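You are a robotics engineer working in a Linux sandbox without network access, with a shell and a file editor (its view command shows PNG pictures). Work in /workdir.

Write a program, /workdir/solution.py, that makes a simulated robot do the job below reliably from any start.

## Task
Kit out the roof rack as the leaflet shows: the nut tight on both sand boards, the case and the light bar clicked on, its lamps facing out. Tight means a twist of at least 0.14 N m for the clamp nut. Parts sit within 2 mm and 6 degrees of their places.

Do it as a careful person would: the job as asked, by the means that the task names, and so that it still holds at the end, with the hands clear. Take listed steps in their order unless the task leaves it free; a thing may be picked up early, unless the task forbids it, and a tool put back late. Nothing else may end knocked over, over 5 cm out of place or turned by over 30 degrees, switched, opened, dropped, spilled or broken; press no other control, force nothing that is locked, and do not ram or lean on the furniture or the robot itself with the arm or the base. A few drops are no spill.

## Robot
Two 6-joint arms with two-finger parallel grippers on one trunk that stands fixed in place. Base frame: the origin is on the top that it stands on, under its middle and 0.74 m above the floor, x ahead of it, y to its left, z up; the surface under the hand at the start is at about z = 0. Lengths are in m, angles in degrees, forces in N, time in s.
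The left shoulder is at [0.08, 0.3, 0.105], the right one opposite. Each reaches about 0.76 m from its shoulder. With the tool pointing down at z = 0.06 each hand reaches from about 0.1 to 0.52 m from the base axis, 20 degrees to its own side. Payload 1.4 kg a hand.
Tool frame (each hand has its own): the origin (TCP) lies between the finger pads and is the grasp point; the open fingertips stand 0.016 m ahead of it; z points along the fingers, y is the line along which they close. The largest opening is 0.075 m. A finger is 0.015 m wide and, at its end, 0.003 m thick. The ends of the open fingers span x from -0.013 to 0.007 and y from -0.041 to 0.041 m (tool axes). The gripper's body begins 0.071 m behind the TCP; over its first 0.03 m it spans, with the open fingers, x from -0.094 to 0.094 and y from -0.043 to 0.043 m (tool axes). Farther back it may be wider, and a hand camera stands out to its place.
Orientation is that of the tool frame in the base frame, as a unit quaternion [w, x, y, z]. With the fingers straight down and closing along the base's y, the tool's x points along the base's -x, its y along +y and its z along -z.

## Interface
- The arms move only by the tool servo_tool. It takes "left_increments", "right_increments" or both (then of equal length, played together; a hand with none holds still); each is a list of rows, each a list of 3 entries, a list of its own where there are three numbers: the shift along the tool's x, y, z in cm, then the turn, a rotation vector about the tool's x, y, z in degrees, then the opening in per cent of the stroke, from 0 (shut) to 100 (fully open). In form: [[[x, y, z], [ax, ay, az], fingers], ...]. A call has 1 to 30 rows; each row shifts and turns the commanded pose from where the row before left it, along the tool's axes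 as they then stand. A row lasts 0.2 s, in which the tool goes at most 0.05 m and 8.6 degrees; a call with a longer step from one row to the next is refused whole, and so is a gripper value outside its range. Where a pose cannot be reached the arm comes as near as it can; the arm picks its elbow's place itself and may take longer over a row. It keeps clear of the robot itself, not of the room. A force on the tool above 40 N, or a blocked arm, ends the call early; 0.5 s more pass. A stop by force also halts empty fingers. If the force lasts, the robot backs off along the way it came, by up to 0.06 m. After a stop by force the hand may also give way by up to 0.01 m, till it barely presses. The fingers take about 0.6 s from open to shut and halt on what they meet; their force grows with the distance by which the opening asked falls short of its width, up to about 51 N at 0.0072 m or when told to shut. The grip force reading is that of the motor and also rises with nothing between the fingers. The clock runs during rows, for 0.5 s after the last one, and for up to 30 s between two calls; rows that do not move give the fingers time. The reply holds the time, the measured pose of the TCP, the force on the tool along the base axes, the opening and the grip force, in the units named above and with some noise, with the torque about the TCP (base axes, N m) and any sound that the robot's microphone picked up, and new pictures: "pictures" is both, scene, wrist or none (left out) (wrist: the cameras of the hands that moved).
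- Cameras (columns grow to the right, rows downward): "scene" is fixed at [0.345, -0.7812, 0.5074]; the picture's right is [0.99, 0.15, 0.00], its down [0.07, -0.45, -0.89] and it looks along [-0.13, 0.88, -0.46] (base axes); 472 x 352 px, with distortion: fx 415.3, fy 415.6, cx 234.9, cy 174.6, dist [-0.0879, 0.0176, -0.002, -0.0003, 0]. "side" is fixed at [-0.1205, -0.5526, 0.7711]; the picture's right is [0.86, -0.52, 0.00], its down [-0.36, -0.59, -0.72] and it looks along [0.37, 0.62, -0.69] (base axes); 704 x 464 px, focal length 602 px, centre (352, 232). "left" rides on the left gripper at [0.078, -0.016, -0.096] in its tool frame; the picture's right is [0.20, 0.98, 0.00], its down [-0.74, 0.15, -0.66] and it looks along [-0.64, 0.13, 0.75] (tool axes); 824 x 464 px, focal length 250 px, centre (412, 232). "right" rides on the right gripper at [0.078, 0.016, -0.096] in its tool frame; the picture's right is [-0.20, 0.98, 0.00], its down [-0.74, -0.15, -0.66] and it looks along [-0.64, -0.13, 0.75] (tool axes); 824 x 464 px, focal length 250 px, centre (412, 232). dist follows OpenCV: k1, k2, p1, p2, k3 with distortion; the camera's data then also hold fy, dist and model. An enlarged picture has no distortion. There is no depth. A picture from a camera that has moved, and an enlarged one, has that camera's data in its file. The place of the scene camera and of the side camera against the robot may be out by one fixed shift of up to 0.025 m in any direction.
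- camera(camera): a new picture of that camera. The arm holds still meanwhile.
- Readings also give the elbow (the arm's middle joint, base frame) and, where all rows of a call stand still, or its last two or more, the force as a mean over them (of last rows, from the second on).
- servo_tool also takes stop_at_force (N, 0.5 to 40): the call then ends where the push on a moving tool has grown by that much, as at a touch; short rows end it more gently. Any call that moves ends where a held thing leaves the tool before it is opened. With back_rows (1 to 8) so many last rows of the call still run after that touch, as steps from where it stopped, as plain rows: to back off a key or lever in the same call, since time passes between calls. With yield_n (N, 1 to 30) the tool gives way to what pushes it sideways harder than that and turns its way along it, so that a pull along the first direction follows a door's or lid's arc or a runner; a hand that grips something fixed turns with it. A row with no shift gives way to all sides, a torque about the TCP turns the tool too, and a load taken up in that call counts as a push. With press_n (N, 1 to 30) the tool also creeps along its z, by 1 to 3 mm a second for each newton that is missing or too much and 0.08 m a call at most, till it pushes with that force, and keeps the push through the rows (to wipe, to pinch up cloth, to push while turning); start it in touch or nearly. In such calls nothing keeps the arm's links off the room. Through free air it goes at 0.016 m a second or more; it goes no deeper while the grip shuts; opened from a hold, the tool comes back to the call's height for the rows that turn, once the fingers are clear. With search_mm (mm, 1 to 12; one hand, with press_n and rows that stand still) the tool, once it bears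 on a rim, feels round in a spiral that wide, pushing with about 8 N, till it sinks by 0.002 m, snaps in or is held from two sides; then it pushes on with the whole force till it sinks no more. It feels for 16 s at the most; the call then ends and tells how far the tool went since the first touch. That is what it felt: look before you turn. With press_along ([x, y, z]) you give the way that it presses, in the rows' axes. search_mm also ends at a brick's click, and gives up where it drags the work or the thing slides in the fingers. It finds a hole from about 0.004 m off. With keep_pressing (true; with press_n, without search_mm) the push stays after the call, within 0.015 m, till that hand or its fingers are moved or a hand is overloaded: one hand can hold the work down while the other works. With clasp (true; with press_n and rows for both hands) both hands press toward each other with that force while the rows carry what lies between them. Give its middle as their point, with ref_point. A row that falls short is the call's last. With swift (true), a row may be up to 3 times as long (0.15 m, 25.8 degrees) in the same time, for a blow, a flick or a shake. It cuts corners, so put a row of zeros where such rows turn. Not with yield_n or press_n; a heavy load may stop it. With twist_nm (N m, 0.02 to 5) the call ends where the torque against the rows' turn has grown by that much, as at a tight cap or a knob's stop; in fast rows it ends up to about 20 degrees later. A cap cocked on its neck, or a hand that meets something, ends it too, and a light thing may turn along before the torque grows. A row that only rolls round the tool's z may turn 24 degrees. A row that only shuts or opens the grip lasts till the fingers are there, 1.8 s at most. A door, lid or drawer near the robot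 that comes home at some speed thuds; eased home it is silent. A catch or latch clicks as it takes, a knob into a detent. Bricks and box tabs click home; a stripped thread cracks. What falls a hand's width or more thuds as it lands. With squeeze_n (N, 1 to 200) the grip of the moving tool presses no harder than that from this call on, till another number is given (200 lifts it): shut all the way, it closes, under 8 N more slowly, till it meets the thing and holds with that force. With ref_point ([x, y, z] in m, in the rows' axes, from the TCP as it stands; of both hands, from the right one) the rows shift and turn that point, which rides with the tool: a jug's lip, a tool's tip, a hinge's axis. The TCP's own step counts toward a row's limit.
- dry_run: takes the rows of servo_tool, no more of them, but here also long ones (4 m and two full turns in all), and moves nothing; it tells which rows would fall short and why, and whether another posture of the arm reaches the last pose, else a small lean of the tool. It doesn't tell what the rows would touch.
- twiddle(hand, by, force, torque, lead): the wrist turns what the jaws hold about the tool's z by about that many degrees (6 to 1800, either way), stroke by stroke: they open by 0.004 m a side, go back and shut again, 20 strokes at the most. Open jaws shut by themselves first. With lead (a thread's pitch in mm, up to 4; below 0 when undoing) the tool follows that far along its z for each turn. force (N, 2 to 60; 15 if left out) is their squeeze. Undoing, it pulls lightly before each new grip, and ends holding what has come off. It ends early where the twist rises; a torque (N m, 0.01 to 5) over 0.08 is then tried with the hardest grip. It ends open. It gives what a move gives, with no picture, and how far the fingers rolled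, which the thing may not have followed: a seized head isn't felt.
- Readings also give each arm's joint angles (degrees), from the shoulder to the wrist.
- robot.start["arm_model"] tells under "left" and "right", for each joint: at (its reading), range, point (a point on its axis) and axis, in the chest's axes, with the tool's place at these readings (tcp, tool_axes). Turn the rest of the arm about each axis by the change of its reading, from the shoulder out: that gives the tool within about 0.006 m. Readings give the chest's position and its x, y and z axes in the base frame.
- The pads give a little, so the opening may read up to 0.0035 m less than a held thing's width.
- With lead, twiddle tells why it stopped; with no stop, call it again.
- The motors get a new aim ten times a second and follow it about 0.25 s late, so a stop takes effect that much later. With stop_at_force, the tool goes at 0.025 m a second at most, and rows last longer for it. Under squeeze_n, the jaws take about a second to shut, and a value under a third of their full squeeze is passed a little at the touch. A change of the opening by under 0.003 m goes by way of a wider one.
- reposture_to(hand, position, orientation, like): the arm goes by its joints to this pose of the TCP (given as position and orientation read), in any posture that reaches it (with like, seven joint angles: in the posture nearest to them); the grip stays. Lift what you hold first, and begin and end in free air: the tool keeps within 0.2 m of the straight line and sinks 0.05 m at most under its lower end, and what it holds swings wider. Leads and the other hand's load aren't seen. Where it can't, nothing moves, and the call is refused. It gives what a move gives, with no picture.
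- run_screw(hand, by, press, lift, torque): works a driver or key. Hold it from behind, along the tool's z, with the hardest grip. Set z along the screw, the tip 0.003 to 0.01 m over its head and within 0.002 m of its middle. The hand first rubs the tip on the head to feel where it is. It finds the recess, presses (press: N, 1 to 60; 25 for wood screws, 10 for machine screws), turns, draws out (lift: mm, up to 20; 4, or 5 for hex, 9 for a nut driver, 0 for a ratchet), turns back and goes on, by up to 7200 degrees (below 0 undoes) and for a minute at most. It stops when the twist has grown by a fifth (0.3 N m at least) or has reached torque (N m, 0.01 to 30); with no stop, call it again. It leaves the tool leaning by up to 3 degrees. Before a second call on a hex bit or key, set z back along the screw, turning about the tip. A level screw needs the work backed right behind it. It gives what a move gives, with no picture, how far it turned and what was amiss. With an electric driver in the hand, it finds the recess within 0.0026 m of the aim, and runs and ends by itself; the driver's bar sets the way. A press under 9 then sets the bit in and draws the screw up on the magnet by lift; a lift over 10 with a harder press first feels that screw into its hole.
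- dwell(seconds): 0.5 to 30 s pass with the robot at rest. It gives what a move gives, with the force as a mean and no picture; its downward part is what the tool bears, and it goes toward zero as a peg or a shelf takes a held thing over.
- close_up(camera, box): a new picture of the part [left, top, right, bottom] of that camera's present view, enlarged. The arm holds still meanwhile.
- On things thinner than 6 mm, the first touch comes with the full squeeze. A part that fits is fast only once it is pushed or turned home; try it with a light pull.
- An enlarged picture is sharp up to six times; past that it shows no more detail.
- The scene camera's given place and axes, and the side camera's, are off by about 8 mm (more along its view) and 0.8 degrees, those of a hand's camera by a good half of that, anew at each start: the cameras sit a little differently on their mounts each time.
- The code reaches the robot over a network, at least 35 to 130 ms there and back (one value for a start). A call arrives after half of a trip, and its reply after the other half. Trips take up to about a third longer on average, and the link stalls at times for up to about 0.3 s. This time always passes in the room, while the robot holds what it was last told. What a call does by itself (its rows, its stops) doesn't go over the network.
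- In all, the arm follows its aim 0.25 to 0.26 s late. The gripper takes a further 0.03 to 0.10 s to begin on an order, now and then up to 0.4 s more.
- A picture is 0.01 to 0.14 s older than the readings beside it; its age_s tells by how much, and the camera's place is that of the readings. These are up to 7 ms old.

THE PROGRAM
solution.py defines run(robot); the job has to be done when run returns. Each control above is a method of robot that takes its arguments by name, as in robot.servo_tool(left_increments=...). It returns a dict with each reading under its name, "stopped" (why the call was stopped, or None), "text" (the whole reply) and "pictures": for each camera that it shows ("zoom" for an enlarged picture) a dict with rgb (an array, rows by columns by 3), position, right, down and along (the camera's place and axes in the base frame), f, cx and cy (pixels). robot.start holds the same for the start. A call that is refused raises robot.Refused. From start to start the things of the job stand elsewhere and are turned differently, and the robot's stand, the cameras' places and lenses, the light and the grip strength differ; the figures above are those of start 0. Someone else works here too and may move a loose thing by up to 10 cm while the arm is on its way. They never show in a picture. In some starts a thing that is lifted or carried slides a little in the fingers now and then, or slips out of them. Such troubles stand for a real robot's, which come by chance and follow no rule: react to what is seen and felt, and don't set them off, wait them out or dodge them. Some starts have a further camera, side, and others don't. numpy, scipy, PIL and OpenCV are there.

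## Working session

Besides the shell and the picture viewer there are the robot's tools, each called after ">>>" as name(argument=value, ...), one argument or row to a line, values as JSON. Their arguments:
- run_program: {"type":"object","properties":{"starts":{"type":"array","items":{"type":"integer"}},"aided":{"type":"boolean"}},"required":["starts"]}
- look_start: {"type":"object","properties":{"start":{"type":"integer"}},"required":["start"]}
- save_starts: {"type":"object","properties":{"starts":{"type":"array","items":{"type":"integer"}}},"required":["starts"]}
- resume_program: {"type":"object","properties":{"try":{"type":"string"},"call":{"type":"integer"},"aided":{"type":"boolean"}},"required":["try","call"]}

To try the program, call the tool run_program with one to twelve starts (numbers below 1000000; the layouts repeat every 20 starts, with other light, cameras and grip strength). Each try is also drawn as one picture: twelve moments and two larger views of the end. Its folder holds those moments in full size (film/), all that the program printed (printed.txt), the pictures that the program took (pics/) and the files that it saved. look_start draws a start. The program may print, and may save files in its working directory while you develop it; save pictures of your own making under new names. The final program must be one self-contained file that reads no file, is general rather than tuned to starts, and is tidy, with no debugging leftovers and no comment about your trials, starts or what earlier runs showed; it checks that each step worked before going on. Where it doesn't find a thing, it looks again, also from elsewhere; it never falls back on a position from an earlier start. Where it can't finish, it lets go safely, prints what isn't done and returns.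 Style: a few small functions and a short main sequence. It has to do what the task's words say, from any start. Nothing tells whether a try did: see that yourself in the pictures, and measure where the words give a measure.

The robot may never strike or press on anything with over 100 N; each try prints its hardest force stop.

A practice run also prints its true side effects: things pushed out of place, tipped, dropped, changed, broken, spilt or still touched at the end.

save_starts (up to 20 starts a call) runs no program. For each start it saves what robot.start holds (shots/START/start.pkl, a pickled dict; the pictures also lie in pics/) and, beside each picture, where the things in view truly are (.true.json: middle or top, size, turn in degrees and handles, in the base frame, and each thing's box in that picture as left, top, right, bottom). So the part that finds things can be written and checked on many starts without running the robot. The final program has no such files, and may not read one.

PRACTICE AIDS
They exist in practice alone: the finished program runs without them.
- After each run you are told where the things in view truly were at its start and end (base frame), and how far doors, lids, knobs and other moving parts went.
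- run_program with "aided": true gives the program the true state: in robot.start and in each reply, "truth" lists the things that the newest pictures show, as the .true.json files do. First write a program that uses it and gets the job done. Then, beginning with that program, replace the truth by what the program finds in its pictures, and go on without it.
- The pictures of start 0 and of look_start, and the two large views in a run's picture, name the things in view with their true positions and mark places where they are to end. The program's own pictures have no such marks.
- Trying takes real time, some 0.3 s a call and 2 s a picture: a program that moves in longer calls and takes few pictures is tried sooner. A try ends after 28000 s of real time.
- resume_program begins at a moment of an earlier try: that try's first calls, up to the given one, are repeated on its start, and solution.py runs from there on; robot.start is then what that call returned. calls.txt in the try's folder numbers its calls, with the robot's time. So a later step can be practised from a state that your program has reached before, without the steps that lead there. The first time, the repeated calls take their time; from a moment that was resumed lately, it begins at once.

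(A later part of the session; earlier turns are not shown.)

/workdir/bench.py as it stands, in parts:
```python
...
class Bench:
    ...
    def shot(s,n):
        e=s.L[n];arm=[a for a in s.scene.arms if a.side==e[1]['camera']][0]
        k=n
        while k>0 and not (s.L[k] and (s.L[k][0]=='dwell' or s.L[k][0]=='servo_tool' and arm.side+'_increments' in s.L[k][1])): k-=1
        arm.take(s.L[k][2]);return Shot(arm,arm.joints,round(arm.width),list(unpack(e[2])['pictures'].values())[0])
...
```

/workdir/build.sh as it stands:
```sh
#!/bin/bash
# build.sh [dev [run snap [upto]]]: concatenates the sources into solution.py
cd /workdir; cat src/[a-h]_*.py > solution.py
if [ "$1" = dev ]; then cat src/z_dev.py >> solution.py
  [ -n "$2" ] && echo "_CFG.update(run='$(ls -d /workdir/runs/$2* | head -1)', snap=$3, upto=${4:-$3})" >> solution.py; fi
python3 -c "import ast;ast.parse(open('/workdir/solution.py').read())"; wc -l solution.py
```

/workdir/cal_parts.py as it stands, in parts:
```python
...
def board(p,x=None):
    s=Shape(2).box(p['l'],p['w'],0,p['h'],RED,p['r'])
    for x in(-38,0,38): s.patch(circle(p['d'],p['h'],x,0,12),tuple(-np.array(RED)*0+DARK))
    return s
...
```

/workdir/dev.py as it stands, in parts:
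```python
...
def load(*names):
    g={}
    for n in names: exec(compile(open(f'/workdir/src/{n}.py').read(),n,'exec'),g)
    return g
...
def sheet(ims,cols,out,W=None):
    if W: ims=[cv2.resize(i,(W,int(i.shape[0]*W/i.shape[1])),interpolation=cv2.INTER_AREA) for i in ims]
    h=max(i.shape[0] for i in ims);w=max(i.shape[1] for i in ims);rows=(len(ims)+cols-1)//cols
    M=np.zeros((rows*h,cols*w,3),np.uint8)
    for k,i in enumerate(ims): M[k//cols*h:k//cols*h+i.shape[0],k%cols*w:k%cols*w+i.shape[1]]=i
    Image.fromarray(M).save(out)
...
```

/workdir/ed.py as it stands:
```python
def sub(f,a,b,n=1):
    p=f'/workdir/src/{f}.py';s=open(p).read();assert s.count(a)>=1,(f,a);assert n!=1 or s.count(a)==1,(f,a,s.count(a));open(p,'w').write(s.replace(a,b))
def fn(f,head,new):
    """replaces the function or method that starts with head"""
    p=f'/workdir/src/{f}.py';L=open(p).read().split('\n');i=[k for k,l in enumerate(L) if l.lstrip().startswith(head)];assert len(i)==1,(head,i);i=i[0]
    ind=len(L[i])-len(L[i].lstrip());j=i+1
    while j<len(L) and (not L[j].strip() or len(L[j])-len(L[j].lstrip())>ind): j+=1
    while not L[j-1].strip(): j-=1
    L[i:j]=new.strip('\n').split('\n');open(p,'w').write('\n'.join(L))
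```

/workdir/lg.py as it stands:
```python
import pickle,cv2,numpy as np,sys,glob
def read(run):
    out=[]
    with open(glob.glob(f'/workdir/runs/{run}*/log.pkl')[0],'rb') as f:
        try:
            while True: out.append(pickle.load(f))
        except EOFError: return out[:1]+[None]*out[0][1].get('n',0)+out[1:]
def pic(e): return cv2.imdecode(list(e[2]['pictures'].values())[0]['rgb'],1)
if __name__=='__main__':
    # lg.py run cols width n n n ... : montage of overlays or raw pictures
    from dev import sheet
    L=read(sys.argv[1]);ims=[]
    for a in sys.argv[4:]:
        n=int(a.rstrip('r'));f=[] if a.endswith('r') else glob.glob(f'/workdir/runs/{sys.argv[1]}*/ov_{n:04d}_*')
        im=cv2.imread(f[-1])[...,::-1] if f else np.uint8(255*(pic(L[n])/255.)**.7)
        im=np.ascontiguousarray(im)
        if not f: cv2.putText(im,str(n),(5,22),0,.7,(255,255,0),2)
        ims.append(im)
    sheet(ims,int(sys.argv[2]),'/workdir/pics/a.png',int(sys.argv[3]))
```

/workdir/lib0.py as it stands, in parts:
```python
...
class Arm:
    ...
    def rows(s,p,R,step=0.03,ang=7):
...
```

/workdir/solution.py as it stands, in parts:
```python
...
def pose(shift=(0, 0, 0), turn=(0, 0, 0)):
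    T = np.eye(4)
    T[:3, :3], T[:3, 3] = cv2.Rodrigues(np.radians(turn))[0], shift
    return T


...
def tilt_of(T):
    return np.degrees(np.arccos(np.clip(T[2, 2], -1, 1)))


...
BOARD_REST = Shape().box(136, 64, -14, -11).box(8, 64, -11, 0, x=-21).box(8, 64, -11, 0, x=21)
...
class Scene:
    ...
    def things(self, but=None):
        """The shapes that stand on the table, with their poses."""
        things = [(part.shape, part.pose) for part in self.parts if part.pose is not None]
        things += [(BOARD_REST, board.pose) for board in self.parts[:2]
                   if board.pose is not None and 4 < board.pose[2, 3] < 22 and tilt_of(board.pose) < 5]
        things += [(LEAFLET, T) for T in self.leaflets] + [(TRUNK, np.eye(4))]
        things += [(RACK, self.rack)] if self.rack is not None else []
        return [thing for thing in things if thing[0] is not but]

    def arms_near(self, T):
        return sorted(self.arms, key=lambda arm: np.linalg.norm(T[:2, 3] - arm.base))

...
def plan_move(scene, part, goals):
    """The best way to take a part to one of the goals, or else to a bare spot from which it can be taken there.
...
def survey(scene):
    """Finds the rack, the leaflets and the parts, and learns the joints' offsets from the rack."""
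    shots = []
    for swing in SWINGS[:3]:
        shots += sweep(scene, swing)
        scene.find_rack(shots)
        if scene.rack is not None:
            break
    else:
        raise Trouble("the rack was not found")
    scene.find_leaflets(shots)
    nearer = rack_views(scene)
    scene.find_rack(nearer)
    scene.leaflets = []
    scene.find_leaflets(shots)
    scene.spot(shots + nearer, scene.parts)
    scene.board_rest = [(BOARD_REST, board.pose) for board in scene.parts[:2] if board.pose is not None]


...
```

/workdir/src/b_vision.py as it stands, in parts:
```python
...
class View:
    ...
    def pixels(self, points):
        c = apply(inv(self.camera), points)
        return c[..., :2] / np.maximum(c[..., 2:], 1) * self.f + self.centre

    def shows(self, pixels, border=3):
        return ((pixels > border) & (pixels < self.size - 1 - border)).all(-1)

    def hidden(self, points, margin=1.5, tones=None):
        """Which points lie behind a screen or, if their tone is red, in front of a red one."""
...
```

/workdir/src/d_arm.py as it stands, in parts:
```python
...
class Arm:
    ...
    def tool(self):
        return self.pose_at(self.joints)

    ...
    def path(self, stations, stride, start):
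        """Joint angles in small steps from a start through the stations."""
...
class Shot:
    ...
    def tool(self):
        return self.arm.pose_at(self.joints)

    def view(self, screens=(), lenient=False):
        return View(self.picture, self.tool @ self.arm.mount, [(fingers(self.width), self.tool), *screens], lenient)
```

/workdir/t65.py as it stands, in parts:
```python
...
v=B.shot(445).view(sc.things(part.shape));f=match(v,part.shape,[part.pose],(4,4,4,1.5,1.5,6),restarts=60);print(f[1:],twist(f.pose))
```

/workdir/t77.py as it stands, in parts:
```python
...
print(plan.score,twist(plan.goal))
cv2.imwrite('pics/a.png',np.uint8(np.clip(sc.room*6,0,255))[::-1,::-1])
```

```bash
cd /workdir; for s in 64 70 88 76; do echo == $s; awk '/DROPPED light/{f=1} f' runs/035_start$s/log.txt | grep "FOUND\|DRAG\|PLAN\|measure\|  !" | cut -c1-215 | tail -n +1 | head -12; done
```

```text
== 64
[329|1354s]   ! travel drop light bar
[329|1354s]   ! seat drop light bar
[335|1365s]    measure share 1.00 n 128 seen 1.00 [446.  187.2  -0.2   1.9   0.2 -70.5] True
[335|1365s]    FOUND [446.  187.2  -0.2   1.9   0.2 -70.5] tilt 2 TRUTH [(335, array([447., 176.,  11.]), -162.0, 0)]
[335|1366s] PLAN light bar [446.  187.2  -0.2   1.9   0.2 -70.5] 25.7 ('left', array([-0. ,  0. , 24.7,  0. , -0. ,  0. ]), array([331. , 131.4,  30. ,   0. ,   0. ,   1.1]))
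[338|1373s]    measure share 0.99 n 120 seen 1.00 [443.6 185.8  -0.4   0.9   1.7 -71.1] True
[342|1379s]    measure share 0.98 n 118 seen 1.00 [443.7 185.9  -1.2   0.9   1.1 -71. ] True
[350|1397s]   ! travel drop light bar
[350|1397s]   ! seat drop light bar
[360|1443s]    measure share 0.96 n 72 seen 1.00 [ 330.3  198.     7.8  -10.5  119.8 -125.1] True
[360|1443s]    FOUND [ 330.3  198.     7.8  -10.5  119.8 -125.1] tilt 88 TRUTH [(360, array([335., 181.,   8.]), 110.0, 90)]
[360|1443s] PLAN light bar [ 330.3  198.     7.8  -10.5  119.8 -125.1] -inf None
== 70
[297|1312s]   ! travel drop light bar
[297|1312s]   ! seat drop light bar
[303|1336s]    measure share 1.00 n 39 seen 1.00 [339.  165.4   8.2  89.9   0.5   0.5] True
[303|1336s]    FOUND [339.  165.4   8.2  89.9   0.5   0.5] tilt 90 TRUTH [(303, array([371., 287.,   8.]), 104.0, 90)]
[303|1336s] PLAN light bar [339.  165.4   8.2  89.9   0.5   0.5] -inf None
[303|1338s] DRAG light bar [339.  165.4   8.2  89.9   0.5   0.5] -11.2 ('left', array([335.6, 156.6,  32.4,  -8.9, -12.1,  17.4]), array([ 0., 30.,  0.]))
[315|1410s]    measure share 0.74 n 115 seen 1.00 [339.1 191.8   7.3  99.3   1.    1. ] True
[315|1410s]    FOUND [339.1 191.8   7.3  99.3   1.    1. ] tilt 99 TRUTH [(315, array([371., 287.,   8.]), 104.0, 90)]
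[315|1410s] PLAN light bar [339.1 191.8   7.3  99.3   1.    1. ] -inf None
[315|1416s] DRAG light bar [339.1 191.8   7.3  99.3   1.    1. ] -16.1 ('left', array([339.4, 180.6,  30.9,  -0. ,  -0. , -23.1]), array([-26.,  15.,   0.]))
[331|1471s]    measure share 0.99 n 72 seen 1.00 [ 371.8  305.1    7.   -10.   113.  -130.5] True
[331|1471s]    FOUND [ 371.8  305.1    7.   -10.   113.  -130.5] tilt 82 TRUTH [(331, array([371., 287.,   8.]), 104.0, 90)]
== 88
[370|1662s]   ! travel drop light bar
[370|1662s]   ! seat drop light bar
[378|1726s]    measure share 0.76 n 94 seen 0.72 [ 339.7   -0.9   42.2  -21.6 -134.3  -99.4] True
[380|1737s]    FOUND [ 340.4   -1.1   43.5  -21.9 -133.6  -99.3] tilt 107 TRUTH [(380, array([335.,   6.,  37.]), 102.0, 90)]
[380|1737s] PLAN light bar [ 340.4   -1.1   43.5  -21.9 -133.6  -99.3] -inf None
[380|1751s] DRAG light bar [ 340.4   -1.1   43.5  -21.9 -133.6  -99.3] -21.3 ('right', array([341.4,  10.1,  73. ,   0. ,  -0. , 137.8]), array([-30.,   0.,   0.]))
[395|1810s]    measure share 0.82 n 17 seen 0.67 [ 310.4   -0.9   43.5  -21.  -132.9  -99.2] True
[397|1815s]    FOUND [ 311.7   -2.7   42.9  -21.  -133.5  -98.5] tilt 107 TRUTH [(397, array([316.,   9.,  37.]), 91.0, 90)]
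[397|1815s] PLAN light bar [ 311.7   -2.7   42.9  -21.  -133.5  -98.5] -inf None
[397|1825s] DRAG light bar [ 311.7   -2.7   42.9  -21.  -133.5  -98.5] -16.9 ('right', array([312.6,   8.5,  72.4,   0. ,  -0. ,  50.7]), array([-69.3,  40. ,   0. ]))
[414|1891s]    measure share 0.92 n 34 seen 1.00 [324.7 299.2   7.2  74.3   0.5  -0. ] True
[414|1891s]    FOUND [324.7 299.2   7.2  74.3   0.5  -0. ] tilt 74 TRUTH [(414, array([316.,  14.,  37.]), 89.0, 90)]
== 76
[358|2179s]   ! travel drop light bar
[358|2179s]   ! seat drop light bar
[364|2193s]    measure share 1.00 n 41 seen 1.00 [351.4   0.5   9.9  89.1  -1.3  -1.4] True
[364|2193s]    FOUND [351.4   0.5   9.9  89.1  -1.3  -1.4] tilt 89 TRUTH [(364, array([362.,  94.,   8.]), 93.0, 90)]
[364|2193s] PLAN light bar [351.4   0.5   9.9  89.1  -1.3  -1.4] -inf None
[364|2197s] DRAG light bar [351.4   0.5   9.9  89.1  -1.3  -1.4] -11.2 ('left', array([351.1, -10.1,  34.8,  -0. ,  -0. ,  -1.8]), array([ 0., 30.,  0.]))
[380|2239s]    measure share 0.89 n 63 seen 0.96 [395.   74.    8.6 -89.5  -0.8   1.7] True
[380|2239s]    FOUND [395.   74.    8.6 -89.5  -0.8   1.7] tilt 89 TRUTH [(380, array([362.,  94.,   8.]), 93.0, 90)]
[380|2239s] PLAN light bar [395.   74.    8.6 -89.5  -0.8   1.7] -inf None
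[380|2241s] DRAG light bar [395.   74.    8.6 -89.5  -0.8   1.7] -11.2 ('left', array([394.6,  84.7,  32.5,  -0. ,  -0. , -32.8]), array([ -0., -30.,   0.]))
[393|2273s]    measure share 1.00 n 123 seen 0.96 [372.9  52.1   4.7 -87.6   0.8   0.8] True
[393|2273s]    FOUND [372.9  52.1   4.7 -87.6   0.8   0.8] tilt 88 TRUTH [(393, array([361.,  73.,   8.]), 92.0, 90)]
```

```bash
cd /workdir; cat > t79.py <<'EOF'
from bench import *
import sys
# collect whole and enlarged pictures in which a fallen part is listed
name,short=sys.argv[1],sys.argv[2];out=[]
for run in sorted(glob.glob('runs/035*')):
    nm=os.path.basename(run);sn=sorted(int(f.split('_')[-1][:-4]) for f in glob.glob(run+'/snap_*'));b=Bench(nm,sn[0])
    first=min([int(l[1:].split('|')[0]) for l in open(run+'/log.txt') if 'DROPPED '+name in l] or [1e9])
    for n,e in enumerate(b.L):
        if n>first and e and e[0] in('camera','close_up'):
            c=[t for t in e[2].get('truth') or () if t['name']==name]
            if not c: continue
            sh=b.shot(n)
            if sh.width<5 and False: continue
            out.append(dict(run=nm,n=n,kind=e[0],truth=c[0],snap=max(s for s in sn if s<=n),dist=np.linalg.norm((sh.tool@sh.arm.mount)[:3,3]-np.array(c[0]['centre'])*1000),f=sh.picture['f']))
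pickle.dump(out,open(short+'.pkl','wb'));print(len(out),out[0]['truth'])
import collections;print(collections.Counter((o['run'][-2:],o['truth'].get('tilt'),o['kind']) for o in out))
EOF
python3 t79.py "light bar" bars & python3 t79.py "clamp nut" nuts > o2.txt; wait; cat o2.txt
```

```text
276 {'name': 'light bar', 'centre': [0.426, 0.184, 0.011], 'size': [0.016, 0.128, 0.021], 'yaw': -163.0, 'tilt': 0, 'foot_top_z': [0.0, 0.021]}
Counter({('73', 90, 'camera'): 38, ('74', 90, 'camera'): 37, ('80', 0, 'close_up'): 16, ('65', 90, 'close_up'): 12, ('78', 3, 'close_up'): 10, ('79', 90, 'camera'): 10, ('67', 0, 'close_up'): 9, ('73', 90, 'close_up'): 9, ('74', 90, 'close_up'): 9, ('88', 90, 'camera'): 9, ('88', 90, 'close_up'): 9, ('63', 1, 'close_up'): 8, ('70', 90, 'camera'): 8, ('76', 90, 'camera'): 8, ('78', 3, 'camera'): 8, ('63', 0, 'close_up'): 7, ('64', 90, 'camera'): 7, ('65', 90, 'camera'): 7, ('70', 90, 'close_up'): 7, ('76', 90, 'close_up'): 7, ('79', 90, 'close_up'): 7, ('64', 90, 'close_up'): 6, ('80', 1, 'close_up'): 5, ('67', 2, 'close_up'): 4, ('64', 0, 'close_up'): 3, ('65', 0, 'close_up'): 3, ('63', 0, 'camera'): 2, ('65', 0, 'camera'): 2, ('67', 0, 'camera'): 2, ('67', 1, 'close_up'): 2, ('80', 0, 'camera'): 2, ('64', 0, 'camera'): 1, ('64', 1, 'close_up'): 1, ('65', 5, 'close_up'): 1})
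1110 {'name': 'clamp nut', 'centre': [0.261, 0.061, 0.04], 'size': [0.02, 0.02, 0.012], 'yaw': -80.0, 'tilt': 41, 'foot_top_z': [0.027, 0.052]}
Counter({('74', 90, 'camera'): 183, ('65', 90, 'camera'): 158, ('79', 90, 'camera'): 155, ('63', 41, 'camera'): 93, ('78', 90, 'camera'): 68, ('73', 0, 'camera'): 41, ('80', 180, 'camera'): 39, ('80', 180, 'close_up'): 36, ('63', 41, 'close_up'): 34, ('65', 90, 'close_up'): 32, ('67', 180, 'close_up'): 29, ('74', 90, 'close_up'): 26, ('79', 90, 'close_up'): 24, ('78', 90, 'close_up'): 21, ('73', 0, 'close_up'): 20, ('88', 0, 'close_up'): 19, ('70', 180, 'close_up'): 18, ('64', 180, 'close_up'): 17, ('76', 0, 'close_up'): 17, ('64', 180, 'camera'): 11, ('88', 0, 'camera'): 11, ('70', 180, 'camera'): 10, ('76', 0, 'camera'): 10, ('64', 179, 'close_up'): 7, ('73', 1, 'close_up'): 6, ('76', 1, 'close_up'): 5, ('67', 180, 'camera'): 4, ('74', 180, 'camera'): 4, ('88', 1, 'close_up'): 4, ('70', 179, 'close_up'): 3, ('74', 180, 'close_up'): 3, ('67', 178, 'close_up'): 1, ('88', 2, 'close_up'): 1})
```

```bash
cd /workdir; cat > t80.py <<'EOF'
from bench import *
import sys
out=pickle.load(open(sys.argv[1]+'.pkl','rb'));half=float(sys.argv[2]);ims=[];B={}
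for run in sorted({o['run'] for o in out}):
    c=[o for o in out if o['run']==run and o['truth']['tilt']>30]
    if not c: continue
    b=Bench(run,c[0]['snap']);rows=[]
    for o in c:
        sh=b.shot(o['n']);v=sh.view();P=np.array(o['truth']['centre'])*1000;px=v.pixels(P);r=half*v.f/o['dist']
        if v.shows(px,r*.5) and not v.hidden(P[None])[0]: rows.append((r,o,px,sh))
    rows.sort(key=lambda x:-x[0])
    for r,o,px,sh in rows[:1]+rows[len(rows)//3:][:1]+rows[2*len(rows)//3:][:1]:
        k=200/r;im=cv2.warpAffine(np.uint8(255*(sh.picture['rgb']/255.)**.7),np.float32([[k,0,200-k*px[0]],[0,k,150-k*px[1]]]),(400,300),flags=cv2.INTER_CUBIC)
        cv2.putText(im,f"{run[-2:]}:{o['n']} r{r:.0f}",(5,22),0,.7,(255,255,0),2);ims.append(im)
sheet(ims,6,'pics/a.png',300)
EOF
python3 t80.py bars 85
```

```text
(no output)
```

View /workdir/pics/a.png

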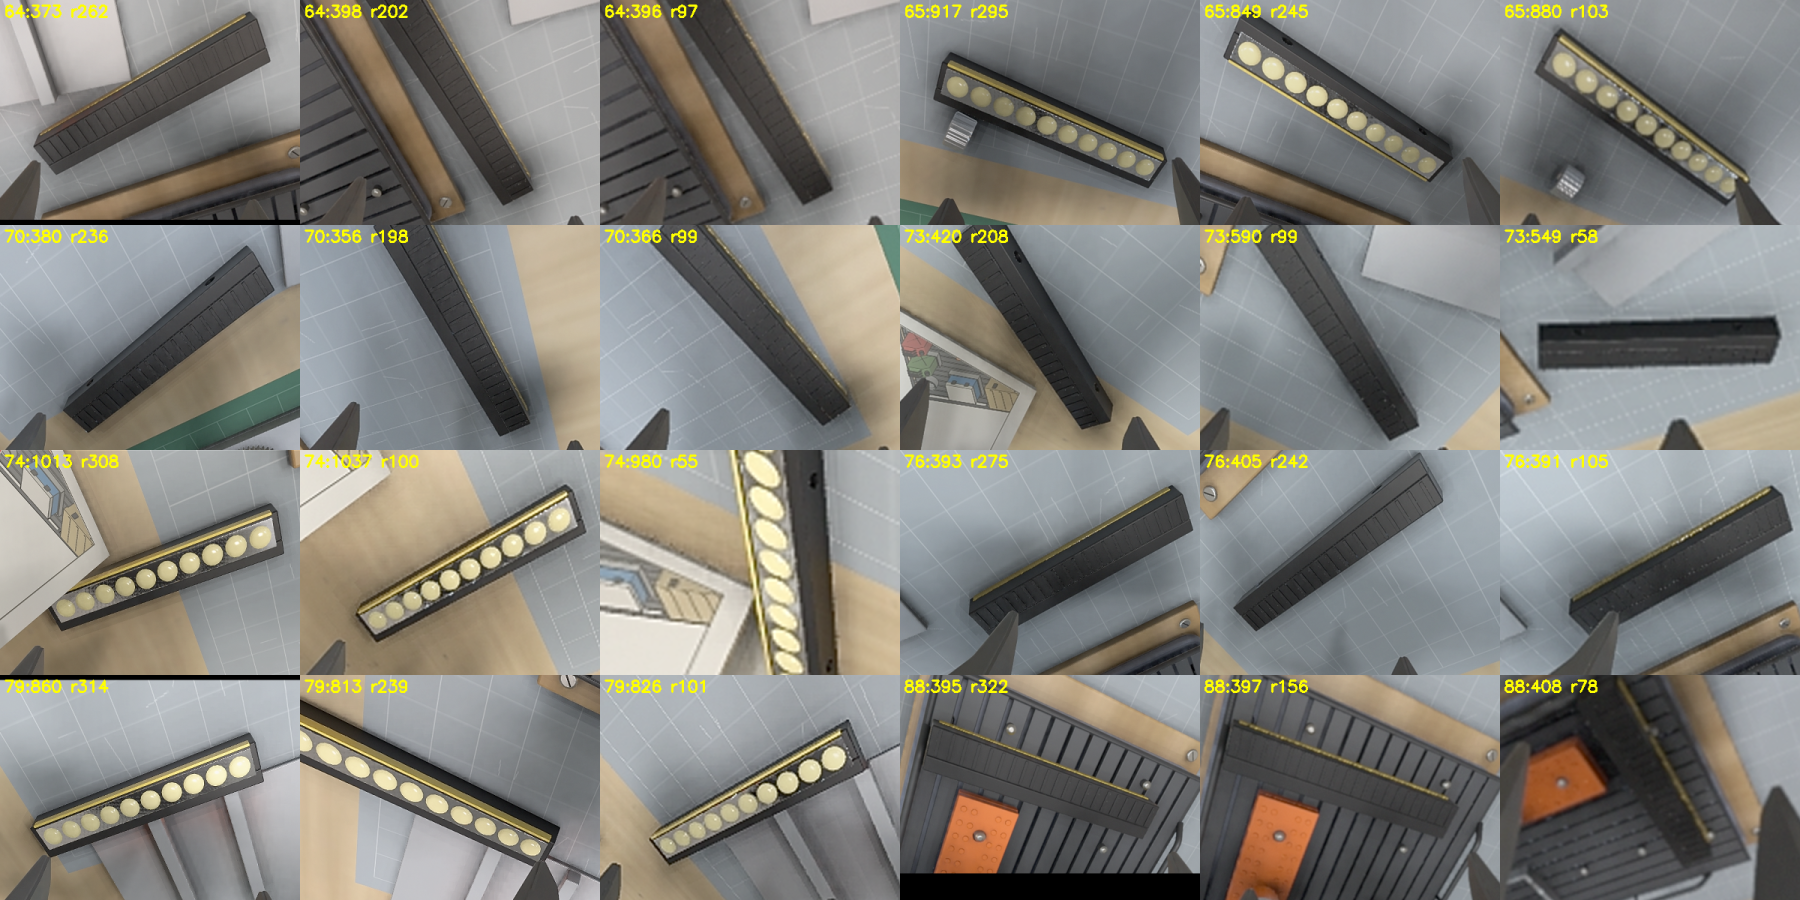

